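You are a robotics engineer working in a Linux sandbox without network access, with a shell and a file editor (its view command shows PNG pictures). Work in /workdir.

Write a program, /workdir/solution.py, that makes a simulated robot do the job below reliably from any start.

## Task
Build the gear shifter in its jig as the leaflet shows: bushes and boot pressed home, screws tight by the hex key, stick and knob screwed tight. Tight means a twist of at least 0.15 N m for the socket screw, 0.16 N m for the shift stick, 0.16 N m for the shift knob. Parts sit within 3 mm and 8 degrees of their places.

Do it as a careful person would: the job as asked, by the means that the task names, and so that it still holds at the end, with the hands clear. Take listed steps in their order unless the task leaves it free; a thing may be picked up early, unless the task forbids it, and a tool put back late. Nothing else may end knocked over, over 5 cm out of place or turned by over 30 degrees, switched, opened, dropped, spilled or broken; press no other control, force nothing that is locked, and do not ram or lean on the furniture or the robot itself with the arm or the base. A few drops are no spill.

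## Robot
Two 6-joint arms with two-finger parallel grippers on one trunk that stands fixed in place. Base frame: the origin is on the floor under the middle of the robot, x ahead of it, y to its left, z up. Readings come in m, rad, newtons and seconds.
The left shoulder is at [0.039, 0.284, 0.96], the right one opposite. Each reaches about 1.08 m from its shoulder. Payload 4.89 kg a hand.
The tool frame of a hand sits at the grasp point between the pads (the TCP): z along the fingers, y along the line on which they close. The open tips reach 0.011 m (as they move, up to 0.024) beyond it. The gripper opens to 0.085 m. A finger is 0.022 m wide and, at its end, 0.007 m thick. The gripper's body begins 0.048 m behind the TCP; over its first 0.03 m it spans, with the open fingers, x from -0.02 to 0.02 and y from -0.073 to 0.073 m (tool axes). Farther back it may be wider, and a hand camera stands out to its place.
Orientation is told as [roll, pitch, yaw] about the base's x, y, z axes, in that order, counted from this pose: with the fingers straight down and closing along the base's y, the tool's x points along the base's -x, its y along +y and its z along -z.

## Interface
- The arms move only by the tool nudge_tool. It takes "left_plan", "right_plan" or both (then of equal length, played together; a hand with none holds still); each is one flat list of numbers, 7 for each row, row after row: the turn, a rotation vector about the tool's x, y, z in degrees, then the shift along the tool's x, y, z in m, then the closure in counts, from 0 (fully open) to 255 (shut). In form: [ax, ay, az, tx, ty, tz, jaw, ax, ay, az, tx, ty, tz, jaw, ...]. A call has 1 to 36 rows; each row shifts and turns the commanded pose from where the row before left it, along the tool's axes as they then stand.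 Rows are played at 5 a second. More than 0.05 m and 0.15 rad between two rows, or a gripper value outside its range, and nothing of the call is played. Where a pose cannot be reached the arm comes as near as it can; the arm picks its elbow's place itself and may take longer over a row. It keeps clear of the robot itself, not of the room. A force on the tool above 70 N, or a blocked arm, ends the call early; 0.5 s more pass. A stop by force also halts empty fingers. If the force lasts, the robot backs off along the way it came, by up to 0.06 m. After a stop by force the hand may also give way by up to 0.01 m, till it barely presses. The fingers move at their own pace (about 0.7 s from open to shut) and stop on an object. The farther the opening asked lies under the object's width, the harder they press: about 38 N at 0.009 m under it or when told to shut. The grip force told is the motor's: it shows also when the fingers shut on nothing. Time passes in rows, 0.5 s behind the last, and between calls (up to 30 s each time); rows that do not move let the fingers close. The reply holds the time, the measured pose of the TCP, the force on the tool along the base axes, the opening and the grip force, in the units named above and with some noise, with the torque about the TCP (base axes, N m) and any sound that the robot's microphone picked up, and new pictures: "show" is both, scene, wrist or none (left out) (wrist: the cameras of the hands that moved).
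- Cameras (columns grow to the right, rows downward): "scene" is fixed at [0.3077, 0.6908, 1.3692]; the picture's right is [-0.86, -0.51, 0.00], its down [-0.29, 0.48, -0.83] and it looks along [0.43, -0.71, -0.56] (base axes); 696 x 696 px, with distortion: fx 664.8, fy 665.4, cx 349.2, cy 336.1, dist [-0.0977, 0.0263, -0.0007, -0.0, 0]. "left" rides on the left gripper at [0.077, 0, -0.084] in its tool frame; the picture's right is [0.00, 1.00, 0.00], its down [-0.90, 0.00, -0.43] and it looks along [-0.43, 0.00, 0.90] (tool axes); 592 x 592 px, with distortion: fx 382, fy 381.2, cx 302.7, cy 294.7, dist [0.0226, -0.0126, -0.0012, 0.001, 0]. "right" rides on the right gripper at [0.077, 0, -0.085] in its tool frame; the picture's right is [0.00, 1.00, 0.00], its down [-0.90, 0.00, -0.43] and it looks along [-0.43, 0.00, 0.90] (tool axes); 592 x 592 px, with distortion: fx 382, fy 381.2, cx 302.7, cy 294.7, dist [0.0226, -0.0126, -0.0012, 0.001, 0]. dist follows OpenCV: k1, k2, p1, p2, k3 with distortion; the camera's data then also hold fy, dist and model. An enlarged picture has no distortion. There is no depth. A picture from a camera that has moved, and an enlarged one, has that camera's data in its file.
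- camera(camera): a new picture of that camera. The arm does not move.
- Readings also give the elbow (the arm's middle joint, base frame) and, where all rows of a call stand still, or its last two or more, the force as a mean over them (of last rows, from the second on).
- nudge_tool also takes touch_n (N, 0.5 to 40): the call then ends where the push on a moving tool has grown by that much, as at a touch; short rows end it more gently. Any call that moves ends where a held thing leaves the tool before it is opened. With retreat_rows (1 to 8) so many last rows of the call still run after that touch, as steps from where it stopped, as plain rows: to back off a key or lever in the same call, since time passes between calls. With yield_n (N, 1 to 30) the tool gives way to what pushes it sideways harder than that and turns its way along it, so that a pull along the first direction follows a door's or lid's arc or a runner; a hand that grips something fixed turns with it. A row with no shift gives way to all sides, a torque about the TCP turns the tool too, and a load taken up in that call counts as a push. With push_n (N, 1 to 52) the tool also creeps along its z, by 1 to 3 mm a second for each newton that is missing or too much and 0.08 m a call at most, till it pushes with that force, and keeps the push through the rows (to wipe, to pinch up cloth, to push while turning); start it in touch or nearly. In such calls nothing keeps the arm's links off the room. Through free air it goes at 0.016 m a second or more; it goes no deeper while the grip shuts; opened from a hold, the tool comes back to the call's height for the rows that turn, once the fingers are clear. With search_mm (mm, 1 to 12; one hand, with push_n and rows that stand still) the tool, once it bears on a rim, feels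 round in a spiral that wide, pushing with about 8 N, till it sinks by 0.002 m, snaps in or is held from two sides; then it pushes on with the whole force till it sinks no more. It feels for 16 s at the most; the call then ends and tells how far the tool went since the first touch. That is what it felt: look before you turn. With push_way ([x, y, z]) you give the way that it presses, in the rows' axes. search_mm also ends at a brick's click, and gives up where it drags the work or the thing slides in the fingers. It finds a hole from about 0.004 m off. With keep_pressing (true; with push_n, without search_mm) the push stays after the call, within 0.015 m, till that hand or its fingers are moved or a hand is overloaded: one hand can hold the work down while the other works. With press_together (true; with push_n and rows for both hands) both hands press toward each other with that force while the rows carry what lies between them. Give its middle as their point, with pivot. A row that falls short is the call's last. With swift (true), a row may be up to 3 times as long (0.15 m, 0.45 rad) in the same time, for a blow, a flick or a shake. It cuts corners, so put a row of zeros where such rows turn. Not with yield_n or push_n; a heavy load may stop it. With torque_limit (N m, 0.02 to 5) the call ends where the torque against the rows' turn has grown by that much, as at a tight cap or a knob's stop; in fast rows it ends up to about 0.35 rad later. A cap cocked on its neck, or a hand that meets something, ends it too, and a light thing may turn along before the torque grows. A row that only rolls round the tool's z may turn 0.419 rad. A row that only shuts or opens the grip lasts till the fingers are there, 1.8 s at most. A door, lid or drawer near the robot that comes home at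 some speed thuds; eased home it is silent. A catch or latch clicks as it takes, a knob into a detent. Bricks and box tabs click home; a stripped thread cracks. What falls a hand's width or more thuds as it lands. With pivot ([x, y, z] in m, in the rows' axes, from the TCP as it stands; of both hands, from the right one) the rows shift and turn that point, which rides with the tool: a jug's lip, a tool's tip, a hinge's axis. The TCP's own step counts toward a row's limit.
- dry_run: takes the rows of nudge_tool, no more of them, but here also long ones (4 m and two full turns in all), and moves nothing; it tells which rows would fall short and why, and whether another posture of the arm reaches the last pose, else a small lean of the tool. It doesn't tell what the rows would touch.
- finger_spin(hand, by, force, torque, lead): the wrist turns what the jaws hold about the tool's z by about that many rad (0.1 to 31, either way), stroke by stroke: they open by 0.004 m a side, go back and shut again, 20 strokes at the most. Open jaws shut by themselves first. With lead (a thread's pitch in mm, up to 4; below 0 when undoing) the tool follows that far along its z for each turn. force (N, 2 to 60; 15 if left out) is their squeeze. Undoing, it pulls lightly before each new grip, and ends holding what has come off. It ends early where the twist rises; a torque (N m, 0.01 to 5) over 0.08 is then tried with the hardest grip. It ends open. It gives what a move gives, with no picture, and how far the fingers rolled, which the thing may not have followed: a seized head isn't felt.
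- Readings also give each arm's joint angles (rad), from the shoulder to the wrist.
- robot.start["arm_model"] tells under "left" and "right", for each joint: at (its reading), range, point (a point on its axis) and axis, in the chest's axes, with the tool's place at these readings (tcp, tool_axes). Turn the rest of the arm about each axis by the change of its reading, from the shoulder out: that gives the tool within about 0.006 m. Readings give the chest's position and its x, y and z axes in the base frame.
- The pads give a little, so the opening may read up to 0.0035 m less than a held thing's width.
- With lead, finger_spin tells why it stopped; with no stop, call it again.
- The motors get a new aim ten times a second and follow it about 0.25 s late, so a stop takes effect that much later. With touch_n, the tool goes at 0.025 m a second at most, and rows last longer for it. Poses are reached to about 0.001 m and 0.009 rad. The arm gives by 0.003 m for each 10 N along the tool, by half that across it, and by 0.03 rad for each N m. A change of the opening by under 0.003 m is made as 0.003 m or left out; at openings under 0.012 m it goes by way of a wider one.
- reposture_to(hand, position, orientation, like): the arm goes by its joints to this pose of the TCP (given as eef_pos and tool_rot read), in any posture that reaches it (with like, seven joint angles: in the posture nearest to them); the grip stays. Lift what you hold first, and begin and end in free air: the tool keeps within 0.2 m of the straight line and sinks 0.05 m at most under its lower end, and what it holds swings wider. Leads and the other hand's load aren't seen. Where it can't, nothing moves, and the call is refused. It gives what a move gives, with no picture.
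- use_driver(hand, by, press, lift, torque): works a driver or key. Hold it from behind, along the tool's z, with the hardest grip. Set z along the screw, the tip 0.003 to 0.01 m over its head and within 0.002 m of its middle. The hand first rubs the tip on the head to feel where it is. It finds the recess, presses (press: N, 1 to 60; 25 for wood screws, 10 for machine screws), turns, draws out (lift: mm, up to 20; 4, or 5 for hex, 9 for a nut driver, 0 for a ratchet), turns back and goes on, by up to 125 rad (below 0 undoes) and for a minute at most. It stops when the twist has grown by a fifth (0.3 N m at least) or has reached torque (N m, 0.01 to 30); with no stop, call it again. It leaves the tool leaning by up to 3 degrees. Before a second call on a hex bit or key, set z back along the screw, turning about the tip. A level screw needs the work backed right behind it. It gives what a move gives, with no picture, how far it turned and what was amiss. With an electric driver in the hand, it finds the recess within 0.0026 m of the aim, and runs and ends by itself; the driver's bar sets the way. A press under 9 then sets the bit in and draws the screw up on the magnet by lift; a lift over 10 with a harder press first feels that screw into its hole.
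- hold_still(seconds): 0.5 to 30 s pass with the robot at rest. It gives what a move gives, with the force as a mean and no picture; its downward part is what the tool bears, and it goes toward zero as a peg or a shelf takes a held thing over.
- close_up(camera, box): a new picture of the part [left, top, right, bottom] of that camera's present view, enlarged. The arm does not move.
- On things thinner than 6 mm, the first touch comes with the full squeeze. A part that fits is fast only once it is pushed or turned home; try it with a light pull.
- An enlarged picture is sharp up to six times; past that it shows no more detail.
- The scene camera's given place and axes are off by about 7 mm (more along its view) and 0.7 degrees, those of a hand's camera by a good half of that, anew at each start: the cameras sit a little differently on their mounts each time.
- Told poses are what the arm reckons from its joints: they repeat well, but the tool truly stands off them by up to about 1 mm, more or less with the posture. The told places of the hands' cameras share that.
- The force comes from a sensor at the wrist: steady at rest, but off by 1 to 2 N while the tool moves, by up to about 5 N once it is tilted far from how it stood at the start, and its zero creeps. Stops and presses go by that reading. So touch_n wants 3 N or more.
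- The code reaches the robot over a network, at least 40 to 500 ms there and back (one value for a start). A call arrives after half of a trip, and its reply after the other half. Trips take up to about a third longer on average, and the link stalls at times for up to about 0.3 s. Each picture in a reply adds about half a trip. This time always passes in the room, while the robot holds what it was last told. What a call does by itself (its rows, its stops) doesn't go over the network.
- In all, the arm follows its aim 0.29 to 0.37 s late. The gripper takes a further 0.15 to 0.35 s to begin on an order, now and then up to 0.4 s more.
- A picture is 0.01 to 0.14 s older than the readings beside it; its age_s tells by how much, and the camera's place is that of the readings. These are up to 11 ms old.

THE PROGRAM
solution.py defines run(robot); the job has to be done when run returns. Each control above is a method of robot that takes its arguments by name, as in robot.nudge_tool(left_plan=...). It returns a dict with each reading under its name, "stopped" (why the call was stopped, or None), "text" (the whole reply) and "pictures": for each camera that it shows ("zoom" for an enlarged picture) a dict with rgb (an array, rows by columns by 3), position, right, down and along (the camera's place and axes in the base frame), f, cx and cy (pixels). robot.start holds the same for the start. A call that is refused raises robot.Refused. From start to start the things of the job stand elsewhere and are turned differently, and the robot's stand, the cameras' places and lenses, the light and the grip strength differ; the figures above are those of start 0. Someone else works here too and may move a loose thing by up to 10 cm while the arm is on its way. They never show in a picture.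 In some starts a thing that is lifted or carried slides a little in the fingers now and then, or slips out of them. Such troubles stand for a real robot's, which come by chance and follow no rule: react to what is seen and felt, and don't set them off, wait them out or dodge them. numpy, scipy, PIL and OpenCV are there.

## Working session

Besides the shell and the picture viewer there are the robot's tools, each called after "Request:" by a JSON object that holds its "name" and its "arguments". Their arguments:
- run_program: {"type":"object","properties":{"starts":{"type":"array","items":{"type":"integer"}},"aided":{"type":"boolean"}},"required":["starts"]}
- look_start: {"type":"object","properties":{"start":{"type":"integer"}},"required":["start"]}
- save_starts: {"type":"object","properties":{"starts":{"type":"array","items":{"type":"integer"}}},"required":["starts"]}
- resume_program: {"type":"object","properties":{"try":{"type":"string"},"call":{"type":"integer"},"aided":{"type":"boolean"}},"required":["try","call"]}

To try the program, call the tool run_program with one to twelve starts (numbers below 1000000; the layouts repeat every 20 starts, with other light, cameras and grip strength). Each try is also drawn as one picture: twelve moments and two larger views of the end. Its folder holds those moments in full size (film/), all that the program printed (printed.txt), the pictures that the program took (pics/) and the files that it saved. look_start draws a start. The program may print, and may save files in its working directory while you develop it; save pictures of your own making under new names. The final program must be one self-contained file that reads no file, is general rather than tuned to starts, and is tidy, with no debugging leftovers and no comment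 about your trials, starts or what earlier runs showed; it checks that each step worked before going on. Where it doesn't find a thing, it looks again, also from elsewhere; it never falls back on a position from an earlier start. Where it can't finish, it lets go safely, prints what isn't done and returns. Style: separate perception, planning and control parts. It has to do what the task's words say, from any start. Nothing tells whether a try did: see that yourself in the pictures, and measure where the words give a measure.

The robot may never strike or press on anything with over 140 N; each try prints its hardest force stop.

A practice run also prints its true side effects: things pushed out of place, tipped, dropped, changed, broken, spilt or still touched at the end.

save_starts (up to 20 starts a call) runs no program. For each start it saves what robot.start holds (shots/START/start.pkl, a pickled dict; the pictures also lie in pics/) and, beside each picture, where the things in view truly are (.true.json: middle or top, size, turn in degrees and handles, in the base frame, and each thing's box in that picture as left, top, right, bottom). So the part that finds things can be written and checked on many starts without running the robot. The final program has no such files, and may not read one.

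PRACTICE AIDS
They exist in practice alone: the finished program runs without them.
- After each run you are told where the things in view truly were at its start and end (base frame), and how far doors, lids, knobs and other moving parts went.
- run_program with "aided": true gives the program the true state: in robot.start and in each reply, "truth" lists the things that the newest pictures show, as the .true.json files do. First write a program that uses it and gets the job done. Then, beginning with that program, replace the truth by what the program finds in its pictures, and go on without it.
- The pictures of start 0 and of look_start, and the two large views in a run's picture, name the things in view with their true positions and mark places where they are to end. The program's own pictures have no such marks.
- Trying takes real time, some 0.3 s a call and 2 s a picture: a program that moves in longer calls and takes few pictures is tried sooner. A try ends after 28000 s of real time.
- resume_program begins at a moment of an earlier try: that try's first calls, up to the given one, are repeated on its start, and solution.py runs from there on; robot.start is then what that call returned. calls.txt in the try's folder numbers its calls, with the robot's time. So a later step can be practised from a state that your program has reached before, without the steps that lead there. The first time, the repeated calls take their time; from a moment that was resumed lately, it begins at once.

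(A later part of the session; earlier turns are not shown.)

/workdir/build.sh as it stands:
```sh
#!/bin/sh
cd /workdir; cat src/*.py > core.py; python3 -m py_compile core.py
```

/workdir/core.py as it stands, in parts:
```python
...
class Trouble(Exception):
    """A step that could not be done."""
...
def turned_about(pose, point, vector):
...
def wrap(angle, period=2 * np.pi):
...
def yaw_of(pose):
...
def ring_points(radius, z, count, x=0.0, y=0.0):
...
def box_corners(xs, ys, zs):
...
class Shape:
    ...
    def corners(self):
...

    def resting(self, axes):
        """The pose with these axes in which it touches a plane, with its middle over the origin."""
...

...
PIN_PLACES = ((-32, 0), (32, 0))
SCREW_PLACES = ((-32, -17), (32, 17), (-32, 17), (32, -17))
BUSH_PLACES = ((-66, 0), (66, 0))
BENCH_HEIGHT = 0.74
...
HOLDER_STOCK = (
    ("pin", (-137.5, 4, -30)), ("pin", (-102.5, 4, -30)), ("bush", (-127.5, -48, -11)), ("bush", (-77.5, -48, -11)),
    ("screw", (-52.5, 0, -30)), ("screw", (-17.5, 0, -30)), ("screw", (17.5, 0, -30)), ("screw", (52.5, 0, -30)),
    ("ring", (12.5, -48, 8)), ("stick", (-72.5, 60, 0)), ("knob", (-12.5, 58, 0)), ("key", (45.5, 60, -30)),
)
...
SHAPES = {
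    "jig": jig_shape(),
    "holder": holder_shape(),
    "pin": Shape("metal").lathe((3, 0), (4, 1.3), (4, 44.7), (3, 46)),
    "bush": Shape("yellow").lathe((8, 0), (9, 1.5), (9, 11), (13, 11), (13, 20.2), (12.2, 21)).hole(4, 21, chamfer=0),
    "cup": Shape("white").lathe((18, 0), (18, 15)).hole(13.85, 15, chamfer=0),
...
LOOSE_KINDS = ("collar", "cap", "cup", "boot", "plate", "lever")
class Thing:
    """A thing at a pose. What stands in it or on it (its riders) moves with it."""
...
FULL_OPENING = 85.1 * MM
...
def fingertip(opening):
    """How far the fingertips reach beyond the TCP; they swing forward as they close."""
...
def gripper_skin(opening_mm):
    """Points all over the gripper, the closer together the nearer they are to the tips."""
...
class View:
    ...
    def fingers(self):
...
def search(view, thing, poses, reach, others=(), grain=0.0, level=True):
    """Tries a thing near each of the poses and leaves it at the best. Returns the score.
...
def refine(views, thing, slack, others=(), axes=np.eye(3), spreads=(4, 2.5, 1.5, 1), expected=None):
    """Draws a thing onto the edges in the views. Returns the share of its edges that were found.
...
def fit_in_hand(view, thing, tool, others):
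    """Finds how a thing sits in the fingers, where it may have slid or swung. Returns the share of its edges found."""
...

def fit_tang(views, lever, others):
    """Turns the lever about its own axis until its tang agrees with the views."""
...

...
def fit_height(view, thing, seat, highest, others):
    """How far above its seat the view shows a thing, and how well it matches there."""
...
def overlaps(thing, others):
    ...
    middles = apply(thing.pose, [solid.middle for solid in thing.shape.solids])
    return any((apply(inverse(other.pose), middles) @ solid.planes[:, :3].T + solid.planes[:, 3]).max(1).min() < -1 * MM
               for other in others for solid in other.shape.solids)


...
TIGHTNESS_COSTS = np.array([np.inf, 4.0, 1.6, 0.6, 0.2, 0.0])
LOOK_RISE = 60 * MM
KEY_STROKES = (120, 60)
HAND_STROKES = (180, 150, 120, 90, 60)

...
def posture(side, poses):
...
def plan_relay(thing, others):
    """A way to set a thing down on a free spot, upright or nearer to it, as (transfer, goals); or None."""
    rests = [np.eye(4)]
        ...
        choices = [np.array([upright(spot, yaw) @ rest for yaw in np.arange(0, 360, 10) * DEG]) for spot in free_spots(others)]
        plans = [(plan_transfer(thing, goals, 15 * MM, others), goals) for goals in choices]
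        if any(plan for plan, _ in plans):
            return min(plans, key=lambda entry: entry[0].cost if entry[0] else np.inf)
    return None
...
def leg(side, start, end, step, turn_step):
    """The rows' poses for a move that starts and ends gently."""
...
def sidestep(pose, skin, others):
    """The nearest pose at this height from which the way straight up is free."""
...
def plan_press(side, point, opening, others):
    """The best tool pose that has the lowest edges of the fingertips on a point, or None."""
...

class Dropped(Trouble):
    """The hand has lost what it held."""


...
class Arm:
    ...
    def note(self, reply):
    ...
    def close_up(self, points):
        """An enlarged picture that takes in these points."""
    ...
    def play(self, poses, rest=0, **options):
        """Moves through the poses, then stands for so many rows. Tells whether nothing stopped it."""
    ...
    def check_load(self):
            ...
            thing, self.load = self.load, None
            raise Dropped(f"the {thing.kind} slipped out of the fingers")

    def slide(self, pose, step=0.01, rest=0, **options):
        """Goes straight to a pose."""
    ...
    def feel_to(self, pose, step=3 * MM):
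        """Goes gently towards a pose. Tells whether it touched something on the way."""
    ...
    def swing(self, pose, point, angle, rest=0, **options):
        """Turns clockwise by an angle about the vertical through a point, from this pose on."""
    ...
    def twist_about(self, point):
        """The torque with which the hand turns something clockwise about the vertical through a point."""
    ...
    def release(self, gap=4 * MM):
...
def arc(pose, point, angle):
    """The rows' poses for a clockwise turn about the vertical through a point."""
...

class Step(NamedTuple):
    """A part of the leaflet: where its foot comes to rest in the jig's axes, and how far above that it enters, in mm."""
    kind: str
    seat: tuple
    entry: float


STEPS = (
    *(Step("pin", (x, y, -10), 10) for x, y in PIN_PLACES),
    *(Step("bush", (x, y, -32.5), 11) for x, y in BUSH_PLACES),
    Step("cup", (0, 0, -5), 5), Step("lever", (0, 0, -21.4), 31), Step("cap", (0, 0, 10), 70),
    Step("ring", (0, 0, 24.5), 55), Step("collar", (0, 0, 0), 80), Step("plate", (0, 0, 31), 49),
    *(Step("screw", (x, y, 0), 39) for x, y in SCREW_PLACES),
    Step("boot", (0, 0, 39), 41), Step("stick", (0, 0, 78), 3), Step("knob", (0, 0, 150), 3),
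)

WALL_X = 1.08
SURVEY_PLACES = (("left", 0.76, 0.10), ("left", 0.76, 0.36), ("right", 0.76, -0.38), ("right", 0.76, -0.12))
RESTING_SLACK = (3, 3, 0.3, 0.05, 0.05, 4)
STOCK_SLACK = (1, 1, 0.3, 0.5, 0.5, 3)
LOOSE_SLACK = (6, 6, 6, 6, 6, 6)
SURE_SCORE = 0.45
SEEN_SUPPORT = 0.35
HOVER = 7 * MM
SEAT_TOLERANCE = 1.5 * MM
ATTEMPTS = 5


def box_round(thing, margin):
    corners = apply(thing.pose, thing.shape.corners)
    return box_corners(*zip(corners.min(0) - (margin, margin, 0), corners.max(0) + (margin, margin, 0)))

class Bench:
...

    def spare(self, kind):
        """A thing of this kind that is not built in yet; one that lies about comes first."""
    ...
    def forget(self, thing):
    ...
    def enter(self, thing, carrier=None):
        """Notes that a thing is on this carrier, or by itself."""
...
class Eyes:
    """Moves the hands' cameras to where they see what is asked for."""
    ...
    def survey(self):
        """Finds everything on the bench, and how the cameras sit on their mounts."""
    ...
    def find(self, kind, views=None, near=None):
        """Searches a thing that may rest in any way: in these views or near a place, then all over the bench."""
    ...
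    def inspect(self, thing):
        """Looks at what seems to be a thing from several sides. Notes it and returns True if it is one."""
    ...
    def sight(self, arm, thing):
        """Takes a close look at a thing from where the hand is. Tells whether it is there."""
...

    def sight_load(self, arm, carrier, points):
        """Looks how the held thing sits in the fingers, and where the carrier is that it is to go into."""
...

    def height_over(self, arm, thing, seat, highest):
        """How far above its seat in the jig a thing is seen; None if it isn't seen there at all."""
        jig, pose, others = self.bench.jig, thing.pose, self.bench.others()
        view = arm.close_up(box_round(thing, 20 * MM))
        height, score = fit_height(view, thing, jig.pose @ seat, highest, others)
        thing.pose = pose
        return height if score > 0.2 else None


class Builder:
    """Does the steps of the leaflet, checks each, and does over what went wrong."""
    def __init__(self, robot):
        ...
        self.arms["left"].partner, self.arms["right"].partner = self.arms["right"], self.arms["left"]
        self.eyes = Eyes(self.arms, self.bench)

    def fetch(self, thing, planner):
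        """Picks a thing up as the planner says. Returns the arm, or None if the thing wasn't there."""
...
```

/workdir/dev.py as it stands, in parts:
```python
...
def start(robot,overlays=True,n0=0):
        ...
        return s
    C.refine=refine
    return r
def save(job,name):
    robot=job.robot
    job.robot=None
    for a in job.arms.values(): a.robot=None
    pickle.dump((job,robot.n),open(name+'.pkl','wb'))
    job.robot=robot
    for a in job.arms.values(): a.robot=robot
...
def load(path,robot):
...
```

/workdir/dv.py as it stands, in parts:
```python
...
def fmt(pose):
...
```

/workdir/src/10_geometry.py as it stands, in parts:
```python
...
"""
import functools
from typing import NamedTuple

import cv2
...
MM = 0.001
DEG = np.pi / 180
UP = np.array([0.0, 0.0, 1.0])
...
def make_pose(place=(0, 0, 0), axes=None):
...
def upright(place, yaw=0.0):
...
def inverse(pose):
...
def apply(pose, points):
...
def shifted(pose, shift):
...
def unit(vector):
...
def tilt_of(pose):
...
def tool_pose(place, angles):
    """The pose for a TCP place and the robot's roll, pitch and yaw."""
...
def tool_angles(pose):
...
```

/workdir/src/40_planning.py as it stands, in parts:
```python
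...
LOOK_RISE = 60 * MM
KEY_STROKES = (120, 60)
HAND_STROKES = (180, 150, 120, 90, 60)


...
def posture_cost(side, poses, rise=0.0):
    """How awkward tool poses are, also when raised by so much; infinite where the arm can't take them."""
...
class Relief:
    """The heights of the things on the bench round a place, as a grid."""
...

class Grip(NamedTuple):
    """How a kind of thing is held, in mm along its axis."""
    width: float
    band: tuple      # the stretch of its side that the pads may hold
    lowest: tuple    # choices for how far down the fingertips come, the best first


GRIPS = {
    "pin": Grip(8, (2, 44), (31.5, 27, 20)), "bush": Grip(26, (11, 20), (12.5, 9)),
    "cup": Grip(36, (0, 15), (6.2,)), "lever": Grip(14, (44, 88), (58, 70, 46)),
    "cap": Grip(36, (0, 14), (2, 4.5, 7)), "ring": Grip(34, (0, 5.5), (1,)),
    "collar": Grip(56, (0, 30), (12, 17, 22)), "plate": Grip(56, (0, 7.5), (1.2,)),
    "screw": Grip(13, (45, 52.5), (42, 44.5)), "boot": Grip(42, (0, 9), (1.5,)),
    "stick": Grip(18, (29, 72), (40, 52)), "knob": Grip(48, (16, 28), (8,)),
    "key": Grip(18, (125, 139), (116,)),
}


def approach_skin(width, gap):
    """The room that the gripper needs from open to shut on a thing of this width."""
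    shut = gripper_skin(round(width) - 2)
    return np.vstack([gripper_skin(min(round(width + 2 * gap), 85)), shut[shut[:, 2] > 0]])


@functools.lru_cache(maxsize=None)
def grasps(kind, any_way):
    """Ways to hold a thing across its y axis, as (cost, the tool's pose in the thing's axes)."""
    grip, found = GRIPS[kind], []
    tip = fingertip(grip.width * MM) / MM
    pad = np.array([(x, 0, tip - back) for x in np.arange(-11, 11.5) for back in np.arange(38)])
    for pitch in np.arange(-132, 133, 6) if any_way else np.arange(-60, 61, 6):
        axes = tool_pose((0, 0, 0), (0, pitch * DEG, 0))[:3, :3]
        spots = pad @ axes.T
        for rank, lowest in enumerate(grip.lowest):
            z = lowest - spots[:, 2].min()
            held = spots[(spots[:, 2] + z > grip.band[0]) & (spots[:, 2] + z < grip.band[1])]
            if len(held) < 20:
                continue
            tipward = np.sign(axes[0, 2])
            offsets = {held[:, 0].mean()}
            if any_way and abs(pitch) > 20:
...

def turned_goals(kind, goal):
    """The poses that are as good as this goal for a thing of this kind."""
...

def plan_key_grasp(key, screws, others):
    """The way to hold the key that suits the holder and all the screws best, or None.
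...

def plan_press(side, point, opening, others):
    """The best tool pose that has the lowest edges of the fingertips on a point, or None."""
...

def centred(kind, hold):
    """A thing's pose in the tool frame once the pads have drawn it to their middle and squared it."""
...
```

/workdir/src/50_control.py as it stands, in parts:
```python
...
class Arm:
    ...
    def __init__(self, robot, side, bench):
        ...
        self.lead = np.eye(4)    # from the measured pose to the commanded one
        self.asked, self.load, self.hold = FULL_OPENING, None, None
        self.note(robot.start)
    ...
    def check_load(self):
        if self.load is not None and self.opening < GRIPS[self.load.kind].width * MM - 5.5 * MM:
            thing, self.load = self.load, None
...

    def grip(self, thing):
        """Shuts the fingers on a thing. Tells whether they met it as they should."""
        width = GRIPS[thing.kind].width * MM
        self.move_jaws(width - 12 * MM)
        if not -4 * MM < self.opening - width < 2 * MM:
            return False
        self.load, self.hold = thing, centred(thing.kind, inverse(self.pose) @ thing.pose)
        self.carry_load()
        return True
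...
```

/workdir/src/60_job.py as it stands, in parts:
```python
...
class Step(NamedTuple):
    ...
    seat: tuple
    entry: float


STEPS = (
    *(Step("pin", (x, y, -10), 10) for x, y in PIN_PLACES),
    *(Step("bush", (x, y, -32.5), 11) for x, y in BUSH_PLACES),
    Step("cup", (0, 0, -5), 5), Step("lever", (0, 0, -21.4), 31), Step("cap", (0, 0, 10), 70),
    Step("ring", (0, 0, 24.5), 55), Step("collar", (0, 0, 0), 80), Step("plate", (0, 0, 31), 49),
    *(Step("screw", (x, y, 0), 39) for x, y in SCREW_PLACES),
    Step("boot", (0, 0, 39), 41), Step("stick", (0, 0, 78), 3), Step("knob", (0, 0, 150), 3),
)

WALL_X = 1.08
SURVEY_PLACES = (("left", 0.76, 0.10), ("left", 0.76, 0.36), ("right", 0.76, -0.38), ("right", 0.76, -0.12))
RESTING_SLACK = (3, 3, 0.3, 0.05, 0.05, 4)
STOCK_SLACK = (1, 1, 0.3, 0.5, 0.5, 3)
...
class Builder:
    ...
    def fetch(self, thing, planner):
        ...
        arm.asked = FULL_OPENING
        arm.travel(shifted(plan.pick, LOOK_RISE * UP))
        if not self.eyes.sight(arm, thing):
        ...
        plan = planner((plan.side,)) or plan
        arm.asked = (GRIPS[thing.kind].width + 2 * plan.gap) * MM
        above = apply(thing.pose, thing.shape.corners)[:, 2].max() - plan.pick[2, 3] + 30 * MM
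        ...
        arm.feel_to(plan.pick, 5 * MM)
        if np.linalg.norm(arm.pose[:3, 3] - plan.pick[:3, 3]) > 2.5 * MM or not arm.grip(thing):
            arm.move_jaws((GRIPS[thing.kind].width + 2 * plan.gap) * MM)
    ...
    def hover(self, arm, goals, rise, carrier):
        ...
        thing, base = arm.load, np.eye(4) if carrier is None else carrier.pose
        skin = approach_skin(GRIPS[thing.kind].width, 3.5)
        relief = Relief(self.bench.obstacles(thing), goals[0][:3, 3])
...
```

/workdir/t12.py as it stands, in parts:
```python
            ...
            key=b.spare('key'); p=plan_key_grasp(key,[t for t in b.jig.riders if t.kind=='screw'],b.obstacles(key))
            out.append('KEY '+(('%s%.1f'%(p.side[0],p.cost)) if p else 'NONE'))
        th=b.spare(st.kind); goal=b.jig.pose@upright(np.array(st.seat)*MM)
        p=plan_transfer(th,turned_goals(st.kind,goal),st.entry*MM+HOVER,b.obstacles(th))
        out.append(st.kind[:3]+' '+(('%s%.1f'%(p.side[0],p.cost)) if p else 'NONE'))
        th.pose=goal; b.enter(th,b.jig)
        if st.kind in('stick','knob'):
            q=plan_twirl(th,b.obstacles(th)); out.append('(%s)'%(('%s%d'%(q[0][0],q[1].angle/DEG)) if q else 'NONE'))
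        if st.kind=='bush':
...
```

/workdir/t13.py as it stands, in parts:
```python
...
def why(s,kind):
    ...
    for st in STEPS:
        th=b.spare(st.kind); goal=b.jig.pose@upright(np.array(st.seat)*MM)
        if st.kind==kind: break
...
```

```bash
cd /workdir && python3 - <<'EOF'
p='/workdir/src/40_planning.py'
s=open(p).read()
a=s.index('class Grip('); b=s.index('def turned_goals')
s=s[:a]+'''class Grip(NamedTuple):
    """Where a thing is held, in mm along its axis."""
    width: float
    band: tuple          # the stretch of its side that the pads may hold
    lowest: tuple        # choices for how far down the fingertips come, the best first
    round: bool = True   # else the fingers have to close along the thing's y axis

    def skin(self, gap):
        """The room that the gripper needs from open to shut."""
        shut = gripper_skin(round(self.width) - 2)
        return np.vstack([gripper_skin(min(round(self.width + 2 * gap), 85)), shut[shut[:, 2] > 0]])


GRIPS = {
    "pin": [Grip(8, (2, 44), (31.5, 27, 20))], "bush": [Grip(26, (11, 20), (12.5, 9))],
    "cup": [Grip(36, (0, 15), (6.2,))], "lever": [Grip(14, (44, 88), (58, 70, 46))],
    "cap": [Grip(36, (0, 14), (2, 4.5, 7))], "ring": [Grip(34, (0, 5.5), (-2, 1))],
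    "collar": [Grip(56, (0, 30), (12, 17, 22), False)],
    "plate": [Grip(56, (0, 7.5), (1.2,), False), Grip(30, (8, 13), (8.8,))],
    "screw": [Grip(13, (45, 52.5), (42, 44.5))], "boot": [Grip(42, (0, 9), (1.5,))],
    "stick": [Grip(18, (29, 72), (40, 52))], "knob": [Grip(48, (16, 28), (8,))],
    "key": [Grip(18, (125, 139), (116,), False)],
}


@functools.lru_cache(maxsize=None)
def grasps(grip, any_way=False):
    """Ways to hold a thing across its y axis, as (cost, the tool's pose in the thing's axes)."""
    found, tip = [], fingertip(grip.width * MM) / MM
    pad = np.array([(x, 0, tip - back) for x in np.arange(-11, 11.5) for back in np.arange(38)])
    for pitch in np.arange(-132, 133, 6) if any_way else np.arange(-60, 61, 6):
        axes = tool_pose((0, 0, 0), (0, pitch * DEG, 0))[:3, :3]
        spots = pad @ axes.T
        for rank, lowest in enumerate(grip.lowest):
            z = lowest - spots[:, 2].min()
            held = spots[(spots[:, 2] + z > grip.band[0]) & (spots[:, 2] + z < grip.band[1])]
            if len(held) < 15:
                continue
            tipward = np.sign(axes[0, 2])
            offsets = {held[:, 0].mean()}
            if any_way and abs(pitch) > 20:
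                offsets |= {tipward * ((spots[:, 0] * tipward).max() - beyond) for beyond in (3, 5.5, 9)}
            for x in offsets:
                touching = np.count_nonzero(np.abs(held[:, 0] - x) < 3) / 6
                if touching > 2:
                    found.append((0.25 * rank + 4 / touching, make_pose(np.array([-x, 0, z]) * MM, axes)))
    return found


def likenesses(grip, pose):
    """The poses in which a thing offers this grip as it does in this pose, turned about its own axis."""
    angles = np.arange(0, 2 * np.pi, 10 * DEG) + np.arctan2(pose[2, 1], pose[2, 0]) * (tilt_of(pose) > 10 * DEG)
    return np.array([pose @ upright((0, 0, 0), angle) for angle in (angles if grip.round else (0, np.pi))])


class Transfer(NamedTuple):
    """A way to move a thing: the hand, the grip, the tool's pose at the pick, and the fingers' gap in mm."""
    cost: float
    side: str
    grip: Grip
    pick: np.ndarray
    gap: float


def lift_for(thing):
    """How far a thing has to rise straight up to come free."""
    return 20 * MM if thing.carrier is None else 36 * MM


def plan_transfer(thing, goals, rise, others, sides=tuple(SHOULDERS)):
    """The best way to bring a thing to one of the goal poses in one grasp, or None.

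    rise is how far above the goal it has to come in.
    """
    at_start, at_goal, best = Relief(others, thing.middle), Relief(others, goals[0][:3, 3]), None
    for (rank, grip), side, gap in itertools.product(enumerate(GRIPS[thing.kind]), sides, (6, 3.5)):
        starts, skin = likenesses(grip, thing.pose), grip.skin(gap)
        keyed = grip.round and (thing.shape.period or tilt_of(goals[0]) > 25 * DEG)
        for cost, grasp in grasps(grip, tilt_of(thing.pose) > 25 * DEG):
            cost += 2 * rank + 0.8 * (gap < 6)
            picks = starts @ grasp
            places = goals[None] @ (inverse(thing.pose) @ picks)[:, None] if keyed else (goals @ grasp)[None]
            pick_costs = posture_cost(side, picks, lift_for(thing)) + np.where(np.abs(picks[:, 2, 1]) < 0.25, 0, np.inf)
            place_costs = posture_cost(side, places, rise)
            if cost + (pick_costs + place_costs.min(1)).min() >= (best.cost if best else np.inf):
                continue
            for costs, poses, relief in ((pick_costs, picks, at_start), (place_costs, places, at_goal)):
                possible = np.isfinite(costs)
                costs[possible] += relief.tightness(side, poses[possible], skin)
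            totals = cost + pick_costs + place_costs.min(1)
            if totals.min() < (best.cost if best else np.inf):
                best = Transfer(totals.min(), side, grip, picks[totals.argmin()], gap)
    return best


'''+s[b:]
a=s.index('def plan_key_grasp'); b=s.index('def plan_press')
s=s[:a]+'''def plan_key_grasp(key, screws, others, sides=tuple(SHOULDERS)):
    """The way to hold the key that suits the holder and all the screws best, or None.

    The camera has to be on the side from which it sees the key's tip past the handle. The fingers
    may come askew, as they turn the key in its hole when they shut.
    """
    best, grip = None, GRIPS["key"][0]
    at_key, at_screws = Relief(others, key.middle), Relief(others, screws[0].middle)
    heads = [apply(screw.pose, screw.shape.height * UP) for screw in screws]
    skews = np.tile(KEY_SKEWS, 2)
    starts = np.array([key.pose @ upright((0, 0, 0), (skew + half) * DEG) for half in (0, 180) for skew in KEY_SKEWS])
    for side, (cost, grasp) in itertools.product(sides, grasps(grip)):
        costs = at_key.costs(side, starts @ grasp, grip.skin(12), lift_for(key)) + np.abs(skews) / 8
        if grasp[2, 0] < -np.sin(10 * DEG) and np.isfinite(costs.min()):
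            strokes = [plan_stroke(side, upright(head) @ grasp, head, grip.skin(0), at_screws, KEY_STROKES) for head in heads]
            cost += costs.min() + np.mean([stroke.cost for stroke in strokes])
            if cost < (best.cost if best else np.inf):
                best = Transfer(cost, side, grip, starts[costs.argmin()] @ grasp, 12)
    return best


def plan_twirl(thing, grip, others):
    """The hand and the stroke for screwing on a thing that stands on its thread, or None."""
    relief = Relief(others, thing.middle)
    plans = [(plan_stroke(side, thing.pose @ grasp, thing.middle, grip.skin(5), relief, HAND_STROKES), cost, side)
             for side in SHOULDERS for cost, grasp in grasps(grip) if grasp[2, 0] < 0.01]
    stroke, _, side = min(plans, key=lambda plan: plan[0].cost + plan[1])
    return (side, stroke) if np.isfinite(stroke.cost) else None


'''+s[b:]
a=s.index('def centred(')
s=s[:a]+'''def centred(grip, hold):
    """A thing's pose in the tool frame once the pads have drawn it to their middle and squared it."""
    axis = unit(hold[:3, 2] * (1, 0, 1))
    side = unit(np.cross(axis, hold[:3, 0])) if grip.round else np.array([0, np.sign(hold[1, 1]), 0])
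    middle = np.mean(grip.band) * MM * UP
    axes = np.column_stack([np.cross(side, axis), side, axis])
    return make_pose(apply(hold, middle) * (1, 0, 1) - axes @ middle, axes)


'''
s=s.replace("HAND_STROKES = (180, 150, 120, 90, 60)\n","KEY_SKEWS = (0, -12, 12, -23, 23)\nHAND_STROKES = (180, 150, 120, 90, 60)\n")
open(p,'w').write(s)

p='/workdir/src/10_geometry.py'
s=open(p).read()
s=s.replace("import functools\n","import functools\nimport itertools\n")
open(p,'w').write(s)

p='/workdir/src/50_control.py'
s=open(p).read()
s=s.replace("self.asked, self.load, self.hold = FULL_OPENING, None, None","self.asked, self.load, self.grip, self.hold = FULL_OPENING, None, None, None")
s=s.replace("self.opening < GRIPS[self.load.kind].width * MM - 5.5 * MM","self.opening < (self.grip.width - 5.5) * MM")
s=s.replace('''    def grip(self, thing):
        """Shuts the fingers on a thing. Tells whether they met it as they should."""
        width = GRIPS[thing.kind].width * MM
        self.move_jaws(width - 12 * MM)
        if not -4 * MM < self.opening - width < 2 * MM:
            return False
        self.load, self.hold = thing, centred(thing.kind, inverse(self.pose) @ thing.pose)
''','''    def seize(self, thing, grip):
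        """Shuts the fingers on a thing. Tells whether they met it as they should."""
        self.move_jaws((grip.width - 12) * MM)
        if not -4 < self.opening / MM - grip.width < 2:
            return False
        self.load, self.grip, self.hold = thing, grip, centred(grip, inverse(self.pose) @ thing.pose)
''')
open(p,'w').write(s)

p='/workdir/src/60_job.py'
s=open(p).read()
s=s.replace('''    entry: float

''','''    entry: float
    slides: float = 0    # it is let go so far up, and slides the rest of the way down the lever

    @property
    def pose(self):
        return upright(np.array(self.seat) * MM)

    @property
    def rise(self):
        return (self.entry - self.slides) * MM + HOVER

    def goals(self, jig):
        return turned_goals(self.kind, shifted(jig.pose @ self.pose, self.slides * MM * UP))

''',1)
s=s.replace('Step("ring", (0, 0, 24.5), 55)','Step("ring", (0, 0, 24.5), 55, 19)')
s=s.replace("GRIPS[thing.kind].width + 2 * plan.gap","plan.grip.width + 2 * plan.gap").replace("not arm.grip(thing)","not arm.seize(thing, plan.grip)")
s=s.replace("skin = approach_skin(GRIPS[thing.kind].width, 3.5)","skin = arm.grip.skin(3.5)")
s=s.replace("arm.travel(shifted(plan.pick, LOOK_RISE * UP))","arm.travel(within_reach(plan.side, shifted(plan.pick, LOOK_RISE * UP)))")
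open(p,'w').write(s)

p='/workdir/t12.py'
s=open(p).read()
s=s.replace("p=plan_transfer(th,turned_goals(st.kind,goal),st.entry*MM+HOVER,b.obstacles(th))","p=plan_transfer(th,st.goals(b.jig),st.rise,b.obstacles(th))")
s=s.replace("plan_twirl(th,b","plan_twirl(th,GRIPS[st.kind][0],b")
s=s.replace("out.append(st.kind[:3]+' '+(('%s%.1f'%(p.side[0],p.cost)) if p else 'NONE'))","""if not p or p.cost>3.6: out.append(st.kind[:3]+' '+(('%s%.1f w%d'%(p.side[0],p.cost,p.grip.width)) if p else 'NONE'))
        if not p:
            b0=layout(s); t0_=b0.spare(st.kind); r=plan_relay(t0_,b0.obstacles(t0_)); out.append('[early relay %s]'%(r and '%.1f'%r[0].cost))""")
s=s.replace("('%s%.1f'%(p.side[0],p.cost)) if p else 'NONE'))\n        th=","('%s%.1f %s'%(p.side[0],p.cost,np.degrees(tool_angles(inverse(key.pose)@p.pick)).round()[1:])) if p else 'NONE'))\n        th=")
open(p,'w').write(s)
EOF
./build.sh; (python3 t12.py 0 1 2 3 4 5 6 7 8 9 > /tmp/a.txt 2>&1 &  python3 t12.py 10 11 12 13 14 15 16 17 18 19 > /tmp/b.txt 2>&1; wait); cat /tmp/a.txt /tmp/b.txt
```

```text
0 5s [0.84 0.07] (2) (2) KEY r6.7 [-30. 180.] (l180) (l150)
1 5s [0.82 0.02] (2) (2) KEY r4.8 [-18.  -0.] (l180) (l150)
2 5s [ 0.83 -0.04] (2) (2) KEY r4.5 [-12. 180.] (r180) (r180)
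3 4s [0.91 0.  ] (2) (2) pla l4.9 w30 KEY r8.3 [-30. 180.] (l90) (l90)
4 4s [0.87 0.03] (2) (2) pla l4.0 w30 KEY r6.9 [-30. 180.] (l150) (l119)
5 4s [0.83 0.06] (2) (2) KEY r6.1 [-24.   0.] (l180) (l180)
6 4s [0.89 0.01] (2) (2) KEY r7.3 [-36. 180.] boo NONE [early relay 2.4] (l119) (l119)
7 4s [0.83 0.06] (2) (2) KEY r6.2 [-24. 180.] (l180) (l180)
8 4s [ 0.84 -0.04] (2) (2) KEY r5.4 [-18.  -0.] (r180) (r150)
9 5s [ 0.83 -0.03] (2) (2) KEY r5.1 [-18.  -0.] (r180) (r150)
10 4s [ 0.89 -0.04] (2) (2) pla l4.8 w30 KEY r6.6 [-24. 180.] (r119) (r119)
11 4s [0.81 0.07] (2) (2) KEY r5.8 [-18. 180.] (l180) (l180)
12 4s [0.88 0.01] (2) (2) cup l8.1 w36 KEY r7.3 [-36.  -0.] (l119) (l119)
13 8s [0.82 0.02] (2) (2) lev l12.0 w14 KEY r5.9 [-24.   0.] (l180) (l180)
14 5s [0.82 0.11] (2) (2) KEY r7.3 [-36. 180.] (l180) (l180)
15 5s [0.84 0.03] (2) (2) lev l4.5 w14 KEY r5.7 [-30.   0.] (l180) (l150)
16 4s [ 0.86 -0.04] (2) (2) KEY r5.3 [-24.  -0.] (r150) (r119)
17 5s [0.84 0.02] (2) (2) KEY r5.8 [-30. 180.] (l150) (l150)
18 4s [0.9 0. ] (2) (2) KEY r11.0 [-42. 157.] (l119) (l90)
19 5s [0.8  0.07] (2) (2) KEY r6.1 [-30. 180.] (l180) (l180)
```

```bash
cd /workdir && sed -n 5,40p runs/012_start7/solution.py | cut -c1-200
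```

```text
def run(robot):
    robot=dev.start(robot)
    job=dev.load('/workdir/runs/011_start7/keyend.pkl',robot)
    for a in job.arms.values(): a.note(robot.start)
    arm=job.arms['right']; key=arm.load
    screw=[t for t in job.jig.riders if t.kind=='screw'][-1]
    head=apply(screw.pose,(0,0,53*MM))
    yaw=yaw_of(key.pose)
    rel=lambda: fmt(inverse(upright(head,yaw))@key.pose)
    start=upright(head+(0.6*MM,-0.6*MM,0),yaw)@inverse(arm.hold)
    depth=-7.4*MM; ang=0
    for n in range(14):
        top=shifted(start,(depth+8*MM)*UP)
        up=shifted(arm.pose,(top[2,3]-arm.pose[2,3])*UP)
        rows=leg(arm.side,arm.pose,up,5*MM,0.1)+[turned_about(top,head,-UP*a*DEG) for a in np.linspace(ang,0,int(ang/8.2)+2)[1:]]+[top]
        rows+=[shifted(top,-d*MM*UP) for d in (2.5,5,7.5,9)]
        arm.play(rows)
        print('in',rel())
        down=(-arm.pose[2,:3]).tolist()
        ok=arm.play([turned_about(arm.pose,head,-UP*a*DEG) for a in np.linspace(0,120,16)[1:]],push_n=6,push_way=down,torque_limit=0.12)
        ang=wrap(yaw-yaw_of(key.pose))/DEG
        depth=key.pose[2,3]-head[2]
        print('turned',rel())
        if not ok: break
    arm.play([],rest=4)
    for k in range(30):
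        arm.play([turned_about(arm.pose,head,-UP*2.5*DEG)],rest=3)
        print('step',rel())
        if abs(arm.torque[2])>1.3 or 'crack' in robot.last['text']: break
    dev.save(job,'keyend')
```

```bash
cd /workdir && python3 - <<'EOF'
p='/workdir/src/50_control.py'
s=open(p).read()
s=s.replace('''class Dropped(Trouble):
    """The hand has lost what it held."""
''','''class Lost(Trouble):
    """A thing is not where it was thought to be."""

    def __init__(self, thing, how):
        super().__init__(f"the {thing.kind} {how}")
        self.thing = thing
''')
s=s.replace('raise Dropped(f"the {thing.kind} slipped out of the fingers")','raise Lost(thing, "slipped out of the fingers")')
open(p,'w').write(s)

p='/workdir/src/40_planning.py'
s=open(p).read()
s=s.replace('''def grasps(grip, any_way=False):
    """Ways to hold a thing across its y axis, as (cost, the tool's pose in the thing's axes)."""
    found, tip = [], fingertip(grip.width * MM) / MM
''','''def grasps(shape, grip, any_way=False):
    """Ways to hold a thing across its y axis, as (cost, the tool's pose in the thing's axes)."""
    found, tip = [], fingertip(grip.width * MM) / MM
    palm = grip.skin(2)[grip.skin(2)[:, 2] < (tip - 42) * MM]
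''')
s=s.replace('''                if touching > 2:
                    found.append((0.25 * rank + 4 / touching, make_pose(np.array([-x, 0, z]) * MM, axes)))
''','''                grasp = make_pose(np.array([-x, 0, z]) * MM, axes)
                if touching > 2 and not shape.holds(apply(grasp, palm), 2 * MM):
                    found.append((0.25 * rank + 4 / touching, grasp))
''')
s=s.replace("grasps(grip, tilt_of","grasps(thing.shape, grip, tilt_of").replace("itertools.product(sides, grasps(grip))","itertools.product(sides, grasps(key.shape, grip))").replace("for cost, grasp in grasps(grip) if","for cost, grasp in grasps(thing.shape, grip) if")
s=s.replace('"key": [Grip(18, (125, 139), (116,), False)],','"key": [Grip(18, (125, 139), (116,), False), Grip(6.3, (40, 115), (55, 70))],')
open(p,'w').write(s)

p='/workdir/src/20_shapes.py'
s=open(p).read()
s=s.replace('''    def resting(self, axes):''','''    def holds(self, points, growth):
        """Whether any of the points lies in it, when it is grown by so much."""
        return any((points @ solid.planes[:, :3].T + solid.planes[:, 3]).max(1).min() < growth for solid in self.solids)

    def resting(self, axes):''')
open(p,'w').write(s)

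p='/workdir/src/30_perception.py'
s=open(p).read()
s=s.replace('''    return any((apply(inverse(other.pose), middles) @ solid.planes[:, :3].T + solid.planes[:, 3]).max(1).min() < -1 * MM
               for other in others for solid in other.shape.solids)
''','''    return any(other.shape.holds(apply(inverse(other.pose), middles), -1 * MM) for other in others)
''')
s=s.replace('''def fit_tang(''','''def fit_key_tip(view, key, tool, others):
    """Finds where the tip of the held key is; its handle lets it swing in the fingers. Returns the share found."""
    expected, axes = key.pose, tool[:3, :3]
    poses = [turned_about(expected, tool[:3, 3], axes[:, 1] * swing) for swing in np.arange(-3, 3.1, 0.5) * DEG]
    search(view, key, poses, 2.5 * MM, others, level=False)
    return refine([view], key, (0.5, 0.3, 0.3, 1, 2, 0.5), others, axes, (6, 4, 2.5, 1.5, 1), expected)


def fit_tang(''')
open(p,'w').write(s)

p='/workdir/src/60_job.py'
s=open(p).read()
a=s.index('class Step('); b=s.index('WALL_X')
s=s[:a]+'''class Step(NamedTuple):
    """Where a thing belongs, in its carrier's axes, and how far above that it begins to enter."""
    kind: str
    seat: np.ndarray
    entry: float
    slide: float = 0.0    # it is let go so far up, and slides the rest of the way down the lever

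    @property
    def rise(self):
        return self.entry - self.slide + HOVER

    def goals(self, carrier):
        return turned_goals(self.kind, shifted(carrier.pose @ self.seat, self.slide * UP))


def leaflet_step(kind, z, entry, places=((0, 0),), slide=0):
    """The steps for the parts of a kind, from the places of their feet in the jig's axes, in mm."""
    return [Step(kind, upright(np.array([x, y, z]) * MM), entry * MM, slide * MM) for x, y in places]


STEPS = (leaflet_step("pin", -10, 10, PIN_PLACES) + leaflet_step("bush", -32.5, 11, BUSH_PLACES)
         + leaflet_step("cup", -5, 5) + leaflet_step("lever", -21.4, 31) + leaflet_step("cap", 10, 70)
         + leaflet_step("ring", 24.5, 55, slide=19) + leaflet_step("collar", 0, 80) + leaflet_step("plate", 31, 49)
         + leaflet_step("screw", 0, 39, SCREW_PLACES)
         + leaflet_step("boot", 39, 41) + leaflet_step("stick", 78, 3) + leaflet_step("knob", 150, 3))

SCREW_PITCH = 1.25 * MM
SCREW_TRAVEL = 6 * MM
SOCKET_DEPTH = 4.5 * MM
SCREW_TORQUE = 0.35
'''+s[b:]
a=s.index('    def sight_load('); b=s.index('    def height_over(')
s=s[:a]+'''    def refit(self, view, carrier):
        """Corrects the pose of the jig or the holder for the small errors of the arm in its present posture."""
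        level = upright((*carrier.pose[:2, 3], BENCH_HEIGHT - carrier.shape.corners[:, 2].min()), yaw_of(carrier.pose))
        refine([view], carrier, (1, 1, 0.4, 0.1, 0.1, 0.3), self.bench.others(), expected=level)

    def sight_load(self, arm, carrier, point):
        """Looks how the held thing sits in the fingers, and where the carrier is that it is to go into."""
        thing, others = arm.load, self.bench.others()
        surroundings = point + box_corners((-30, 30), (-30, 30), (0,)) * MM
        if thing.kind == "key":
            view = arm.close_up(np.vstack([surroundings, apply(thing.pose, 40 * MM * UP)]))
            fit_key_tip(view, thing, arm.pose, others)
        else:
            view = arm.close_up(np.vstack([surroundings, box_round(thing, 5 * MM)]))
            fit_in_hand(view, thing, arm.pose, others)
        arm.hold = inverse(arm.pose) @ thing.pose
        if carrier:
            self.refit(view, carrier)
        return view

'''+s[b:]
a=s.index('    def height_over('); b=s.index('class Builder')
s=s[:a]+'''    def height_over(self, arm, thing, seat, highest):
        """How far above this seat a thing is seen; None if it isn't seen there at all."""
        pose = thing.pose
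        height, score = fit_height(arm.close_up(box_round(thing, 20 * MM)), thing, seat, highest, self.bench.others())
        thing.pose = pose
        return height if score > 0.2 else None


'''+s[b:]
a=s.index('    def fetch(')
s=s[:a]+'''    def persist(self, action, *arguments):
        """Does an action. Where a thing gets lost on the way, finds it and begins the action again."""
        for _ in range(ATTEMPTS):
            try:
                return action(*arguments)
            except Lost as mishap:
                print(f"{mishap}; looking for it")
                self.bench.forget(mishap.thing)
                self.eyes.find(mishap.thing.kind, near=mishap.thing.middle * (1, 1, 0) + BENCH_HEIGHT * UP)
        raise Trouble("things keep getting lost")

    # ---- Picking up

    def fetch(self, thing, planner):
        """Picks a thing up in the way that planner(obstacles, sides) finds. Returns the arm."""
        plan = planner(self.bench.obstacles(thing), tuple(SHOULDERS))
        arm = self.arms[plan.side]
        arm.asked = FULL_OPENING
        arm.travel(within_reach(plan.side, shifted(plan.pick, LOOK_RISE * UP)))
        known = thing.pose
        if not self.eyes.sight(arm, thing):
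            raise Lost(thing, "is not where it was")
        plan = (planner(self.bench.obstacles(thing), (plan.side,))
                or plan._replace(pick=thing.pose @ inverse(known) @ plan.pick))
        opening = arm.asked = min((plan.grip.width + 2 * plan.gap) * MM, FULL_OPENING)
        above = apply(thing.pose, thing.shape.corners)[:, 2].max() - plan.pick[2, 3] + 30 * MM
        arm.travel(within_reach(plan.side, shifted(plan.pick, above * UP)), rest=0)
        arm.feel_to(plan.pick, 5 * MM)
        if np.linalg.norm(arm.pose[:3, 3] - plan.pick[:3, 3]) > 2.5 * MM or not arm.seize(thing, plan.grip):
            arm.move_jaws(opening)
            arm.rise(above)
            raise Lost(thing, "could not be gripped")
        lift, self.origin = lift_for(thing), thing.local
        self.bench.enter(thing)
        arm.rise(lift)
        aside = sidestep(arm.pose, arm.skin(), self.bench.obstacles(thing))
        if not np.allclose(aside, arm.pose):
            arm.slide(aside)
        return arm

    def make_room(self, thing, planner, extra=()):
        """Moves the thing, or a loose one next to it, until the planner finds a way past all and the extra things."""
        bench = self.bench
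        for _ in range(4):
            if planner(bench.obstacles(thing) + list(extra), tuple(SHOULDERS)):
                return
            neighbours = [other for other in bench.things if other.kind in GRIPS and other is not thing
                          and np.linalg.norm(other.middle - thing.middle) < 0.16]
            for mover in [thing] + sorted(neighbours, key=lambda other: np.linalg.norm(other.middle - thing.middle)):
                goals = plan_relay(mover, bench.obstacles(mover))
                if goals is not None and (mover is thing or plan_relay(thing, bench.obstacles(thing, mover)) is not None):
                    self.relay(mover, goals)
                    break
            else:
                break
        raise Trouble(f"the {thing.kind} lies out of the fingers' reach")

    def relay(self, thing, goals):
        """Sets a thing down on the bench, from where it can be taken in a better way."""
        arm = self.fetch(thing, lambda others, sides: plan_transfer(thing, goals, RELAY_RISE, others, sides))
        goal = self.hover(arm, goals, RELAY_RISE, None)
        self.lower(arm, goal)
        arm.release()
        thing.pose = shifted(thing.pose, (goal[2, 3] - thing.pose[2, 3]) * UP)
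        arm.rise(30 * MM)
        if not self.eyes.inspect(thing):
            raise Lost(thing, "did not stay where it was put")

    # ---- Putting in

    def hover(self, arm, goals, rise, carrier):
        """Brings the held thing over the best of the goals and looks. Returns that goal as it then is."""
        base, tools = np.eye(4) if carrier is None else carrier.pose, goals @ inverse(arm.hold)
        costs = Relief(self.bench.obstacles(arm.load), goals[0][:3, 3]).costs(arm.side, tools, arm.grip.skin(3.5), rise)
        best = (costs if np.isfinite(costs.min()) else posture(arm.side, tools).stretch).argmin()
        arm.travel(shifted(tools[best], rise * UP))
        self.eyes.sight_load(arm, carrier, goals[best][:3, 3] + (rise - HOVER) * UP)
        return goals[best] if carrier is None else carrier.pose @ inverse(base) @ goals[best]

    def lower(self, arm, goal):
        """Lets the held thing down onto a goal until it bears. Returns how far above the goal it is."""
        tool = goal @ inverse(arm.hold)
        arm.slide(shifted(tool, (arm.pose[2, 3] - tool[2, 3] - 2 * MM) * UP))
        arm.feel_to(shifted(tool, -3 * MM * UP))
        return arm.load.pose[2, 3] - goal[2, 3]

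    def work_in(self, arm, goal):
        """Feels for the way in with a thing that bears on a rim. Returns how far above the goal it ends."""
        thing, before = arm.load, arm.load.pose[2, 3]
        if thing.kind == "lever":
            for angle in np.array([-12, 24, -42, 60, -30]) * DEG:
                arm.swing(arm.pose, thing.pose[:3, 3], angle, push_n=5, torque_limit=0.15)
                if thing.pose[2, 3] < before - 2 * MM:
                    break
        if thing.pose[2, 3] > before - 2 * MM:
            arm.play([], rest=5, push_n=10, search_mm=3)
        arm.feel_to(shifted(arm.pose, (goal[2, 3] - thing.pose[2, 3] - 3 * MM) * UP))
        return thing.pose[2, 3] - goal[2, 3]

    def insert(self, arm, step, carrier):
        """Brings the held thing down into its seat, and keeps hold of it."""
        for _ in range(3):
            goal = self.hover(arm, step.goals(carrier), step.rise, carrier)
            height = self.lower(arm, goal)
            for _ in range(2):
                if height > SEAT_TOLERANCE:
                    height = self.work_in(arm, goal)
            if height <= SEAT_TOLERANCE:
                return
            arm.rise(step.rise - height)
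        raise Trouble(f"the {step.kind} doesn't go in")

    def let_go(self, arm, step, carrier):
        """Leaves the held thing in its seat, and looks whether it stays there."""
        thing, seat = arm.load, carrier.pose @ step.seat
        arm.release()
        spin = wrap(yaw_of(thing.pose) - yaw_of(seat), thing.shape.period or 2 * np.pi)
        thing.pose = upright(seat[:3, 3], yaw_of(seat) + spin * (not thing.shape.period))
        self.bench.enter(thing, carrier)
        arm.rise(30 * MM)
        height = self.eyes.height_over(arm, thing, thing.pose, step.entry + HOVER)
        print("seen height", step.kind, height)

    def planner_for(self, thing, step, carrier):
        return lambda others, sides: plan_transfer(thing, step.goals(carrier), step.rise, others, sides)

    def mount(self, step, carrier):
        """Fetches a thing and seats it. Returns the arm and the thing."""
        thing = self.bench.spare(step.kind)
        planner = self.planner_for(thing, step, carrier)
        self.make_room(thing, planner)
        arm = self.fetch(thing, planner)
        self.insert(arm, step, carrier)
        self.let_go(arm, step, carrier)
        return arm, thing

    def prepare(self):
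        """Moves the loose parts that the growing shifter would hem in, while they can still be taken."""
        built = []
        for step in STEPS:
            thing, jig = self.bench.spare(step.kind), self.bench.jig
            planner = self.planner_for(thing, step, jig)
            if step.kind in LOOSE_KINDS and not planner(built + [jig] + self.bench.fixtures(), tuple(SHOULDERS)):
                self.make_room(thing, planner, built)
            built.append(Thing(step.kind, jig.pose @ step.seat))

    def press(self, arm, thing, height, opening, force):
        """Presses down with the fingertips on a thing, at this height over its foot. Returns how far it is off its seat."""
        point = apply(thing.pose, height * UP)
        pose = plan_press(arm.side, point, opening, self.bench.obstacles(thing))
        arm.move_jaws(opening)
        arm.travel(shifted(pose, 12 * MM * UP), rest=0)
        arm.feel_to(shifted(pose, -4 * MM * UP), 2 * MM)
        print("press touch", (arm.pose[2, 3] - pose[2, 3]) / MM)
        for f in force:
            arm.play([], rest=8, push_n=f)
            print("press", f, (arm.pose[2, 3] - pose[2, 3]) / MM)
        arm.rise(30 * MM)

    # ---- The screws

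    def aim_key(self, arm, screw):
        """Holds the key over a screw and looks at both. Returns the screw's top and the stroke for it."""
        for look in (True, False):
            top = apply(screw.pose, screw.shape.height * UP)
            relief = Relief(self.bench.obstacles(arm.load), top)
            stroke = plan_stroke(arm.side, upright(top) @ inverse(arm.hold), top, arm.grip.skin(0), relief, KEY_STROKES)
            if not np.isfinite(stroke.cost):
                raise Trouble("a screw is out of the key's reach")
            if look:
                arm.travel(shifted(stroke.start, 14 * MM * UP))
                view = self.eyes.sight_load(arm, self.bench.jig, top)
                refine([view], screw, (0.5, 0.5, 0.05, 0.3, 0.3, 0.3), self.bench.others())
        return top, stroke

    def set_key(self, arm, start, top, turned):
        """Lifts the key out of the socket, takes it back by the angle that it was turned, and lowers it in again."""
        over = shifted(start, 3.5 * MM * UP)
        raised = turned_about(over, top, -UP * turned)
        poses = leg(arm.side, arm.pose, shifted(arm.pose, (over[2, 3] - arm.pose[2, 3]) * UP), 5 * MM, 0.1)
        poses += arc(raised, top, -turned) + [over]
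        arm.play(poses + [shifted(over, -depth * MM * UP) for depth in (2.5, 5, 7.5, 9)])

    def strain(self, arm, point, room, torque):
        """Turns on in small steps, by so much at most. Tells whether the twist has reached this torque."""
        while room > 0:
            arm.swing(arm.pose @ arm.lead, point, STRAIN_STEP, rest=3)
            room -= STRAIN_STEP
            if arm.twist_about(point) >= torque:
                return True
        return False

    def drive(self, arm, screw):
        """Runs a screw down and tightens it with the key that the arm holds."""
        key, lowest = arm.load, -SCREW_TRAVEL + screw.shape.height
        top, stroke = self.aim_key(arm, screw)
        misses, nudge = 0, np.zeros(3)
        for _ in range(40):
            top = apply(screw.pose, screw.shape.height * UP)
            opening = shifted(stroke.start, top - (stroke.start @ arm.hold)[:3, 3])
            first = yaw_of(opening @ arm.hold)
            skip = (first - yaw_of(screw.pose) + 5 * DEG) % (60 * DEG) - 5 * DEG
            start = shifted(turned_about(opening, top, -UP * skip), nudge)
            self.set_key(arm, start, top, wrap(first - skip - yaw_of(key.pose)))
            entered = key.pose[2, 3] < top[2] - SOCKET_DEPTH / 2
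            print("key", entered, ((key.pose[:3, 3] - top) / MM).round(1), (nudge / MM).round(1), round(screw.local[2, 3] / MM, 1))
            if entered:
                nudge += 0.5 * (key.pose[:3, 3] - top - nudge) * (1, 1, 0)
            free = arm.swing(arm.pose, top, stroke.angle - skip, push_n=6, torque_limit=0.2)
            tight = not free and self.strain(arm, top, stroke.angle - wrap(first - yaw_of(key.pose)) + 5 * DEG, SCREW_TORQUE)
            turned = wrap(first - skip - yaw_of(key.pose))
            sunk = min(SCREW_PITCH * turned / (2 * np.pi), screw.local[2, 3] + SCREW_TRAVEL)
            screw.pose = shifted(turned_about(screw.pose, top, -UP * turned), -sunk * UP)
            if not free:
                arm.swing(arm.pose, top, -2 * DEG, rest=1)
            if tight:
                arm.rise(20 * MM, 4 * MM)
                return
            misses = 0 if key.pose[2, 3] < top[2] - SOCKET_DEPTH / 2 else misses + 1
            if misses % 2 == 0 and misses:
                arm.rise(12 * MM, 4 * MM)
                top, stroke = self.aim_key(arm, screw)
                nudge = ring_points(0.5 * MM * (misses > 2), 0, 5)[misses % 5]
        raise Trouble("a screw doesn't get tight")

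    def tighten_screws(self, loose):
        """Takes the key, tightens the loose screws one by one, and puts the key back."""
        bench = self.bench
        key = bench.spare("key")
        if key.carrier is None:
            self.mount(self.key_home, bench.holder)
        if loose:
            arm = self.fetch(key, lambda others, sides: plan_key_grasp(key, loose, others, sides))
            self.key_home = Step("key", upright(self.key_home.seat[:3, 3], yaw_of(self.origin)), self.key_home.entry)
            while loose:
                self.drive(arm, loose[0])
                loose.pop(0)
            self.insert(arm, self.key_home, bench.holder)
            self.let_go(arm, self.key_home, bench.holder)


'''
s=s.replace('''        self.eyes = Eyes(self.arms, self.bench)
''','''        self.eyes = Eyes(self.arms, self.bench)
        self.key_home = Step("key", upright(np.array(dict(HOLDER_STOCK)["key"]) * MM), 30 * MM)
''')
s=s.replace('''    def spare(self, kind):''','''    def fixtures(self):
        """What stays on the bench to the end."""
        return [thing for thing in self.things if thing.kind not in GRIPS] + self.keep_outs

    def spare(self, kind):''')
s=s.replace("built + [jig] + self.bench.fixtures()","built + self.bench.fixtures()")
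s=s.replace("ATTEMPTS = 5","ATTEMPTS = 5\nRELAY_RISE = 15 * MM\nSTRAIN_STEP = 4 * DEG")
open(p,'w').write(s)

p='/workdir/src/40_planning.py'
s=open(p).read()
s=s.replace('''    """A way to set a thing down on a free spot, upright or nearer to it, as (transfer, goals); or None."""''','''    """Poses on a free spot in which a thing can be set down, upright or nearer to it; or None."""''')
s=s.replace("plan_transfer(thing, goals, 15 * MM, others)","plan_transfer(thing, goals, RELAY_RISE, others)")
s=s.replace("return min(plans, key=lambda entry: entry[0].cost if entry[0] else np.inf)","return min(plans, key=lambda entry: entry[0].cost if entry[0] else np.inf)[1]")
s=s.replace("LOOK_RISE = 60 * MM\n","LOOK_RISE = 60 * MM\nRELAY_RISE = 15 * MM\n")
open(p,'w').write(s)
p='/workdir/src/60_job.py'
s=open(p).read()
s=s.replace("RELAY_RISE = 15 * MM\n","")
open(p,'w').write(s)
EOF
./build.sh; python3 - <<'EOF'
import re
p='/workdir/dev.py'
s=open(p).read()
a=s.index('def save(')
s=s[:a]+'''def save(job,name,**extra):
    robot=job.arms['left'].robot
    for a in job.arms.values(): a.robot=None
    pickle.dump((job,robot.n,extra),open(name+'.pkl','wb'))
    for a in job.arms.values(): a.robot=robot
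    print('== saved',name,'at call',robot.n,'t %.0f cpu %.0f'%(robot.t,time.process_time()))
def load(path,robot):
    job,n,extra=pickle.load(open(path,'rb'))
    robot.n=n
    for a in job.arms.values():
        a.robot=robot; a.note(robot.start)
        if a.grip: a.grip=C.Grip(*a.grip)
    for t in job.bench.obstacles(): t.shape=C.SHAPES[t.kind]
    return job
'''
s=s.replace("    C.refine=refine\n","""    C.refine=refine
    for name in ('plan_transfer','plan_key_grasp'):
        def wrapped(thing,*a,_f=getattr(C,name),**k):
            p=_f(thing,*a,**k)
            print('    plan',thing.kind,p and '%s %.1f w%.0f gap%.1f %s'%(p.side,p.cost,p.grip.width,p.gap,np.degrees(C.tool_angles(p.pick)).round()))
            return p
        setattr(C,name,wrapped)
""")
open(p,'w').write(s)
EOF
cat > solution.py <<'EOF'
import sys, os; sys.path.insert(0,'/workdir')
import dev, core as C, numpy as np, traceback
from core import *
from dv import fmt
def run(robot):
    robot=dev.start(robot)
    try:
        job=C.Builder(robot); b=job.bench
        job.eyes.survey()
        for t in b.things: print(t.kind,fmt(t.pose))
        dev.save(job,'survey')
        job.persist(job.prepare)
        for n,step in enumerate(STEPS[:-3]):
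            arm,thing=job.persist(job.mount,step,b.jig)
            if step.kind=='bush': job.press(arm,thing,21*MM,0,(10,20,30,40,10))
            dev.save(job,'s%02d_%s'%(n,step.kind))
        job.persist(job.tighten_screws,[t for t in b.jig.riders if t.kind=='screw'])
        dev.save(job,'keyed')
    except Exception:
        traceback.print_exc(file=sys.stdout)
EOF
python3 t12.py 6 2>&1 | tail -3
```

```text
    pose[:3, 3] = place
    ~~~~^^^^^^^
ValueError: could not broadcast input array from shape (4,4) into shape (3,)
```

```bash
cd /workdir && sed -i 's/b.jig.pose@upright(np.array(st.seat)\*MM)/b.jig.pose@st.seat/' t12.py t13.py && python3 t12.py 6 18
```

```text
Traceback (most recent call last):
  File "/workdir/t12.py", line 38, in <module>
    b0=layout(s); t0_=b0.spare(st.kind); r=plan_relay(t0_,b0.obstacles(t0_)); out.append('[early relay %s]'%(r and '%.1f'%r[0].cost))
                                                                                                             ^^^^^^^^^^^^^^^^^^^^^^
ValueError: The truth value of an array with more than one element is ambiguous. Use a.any() or a.all()
```

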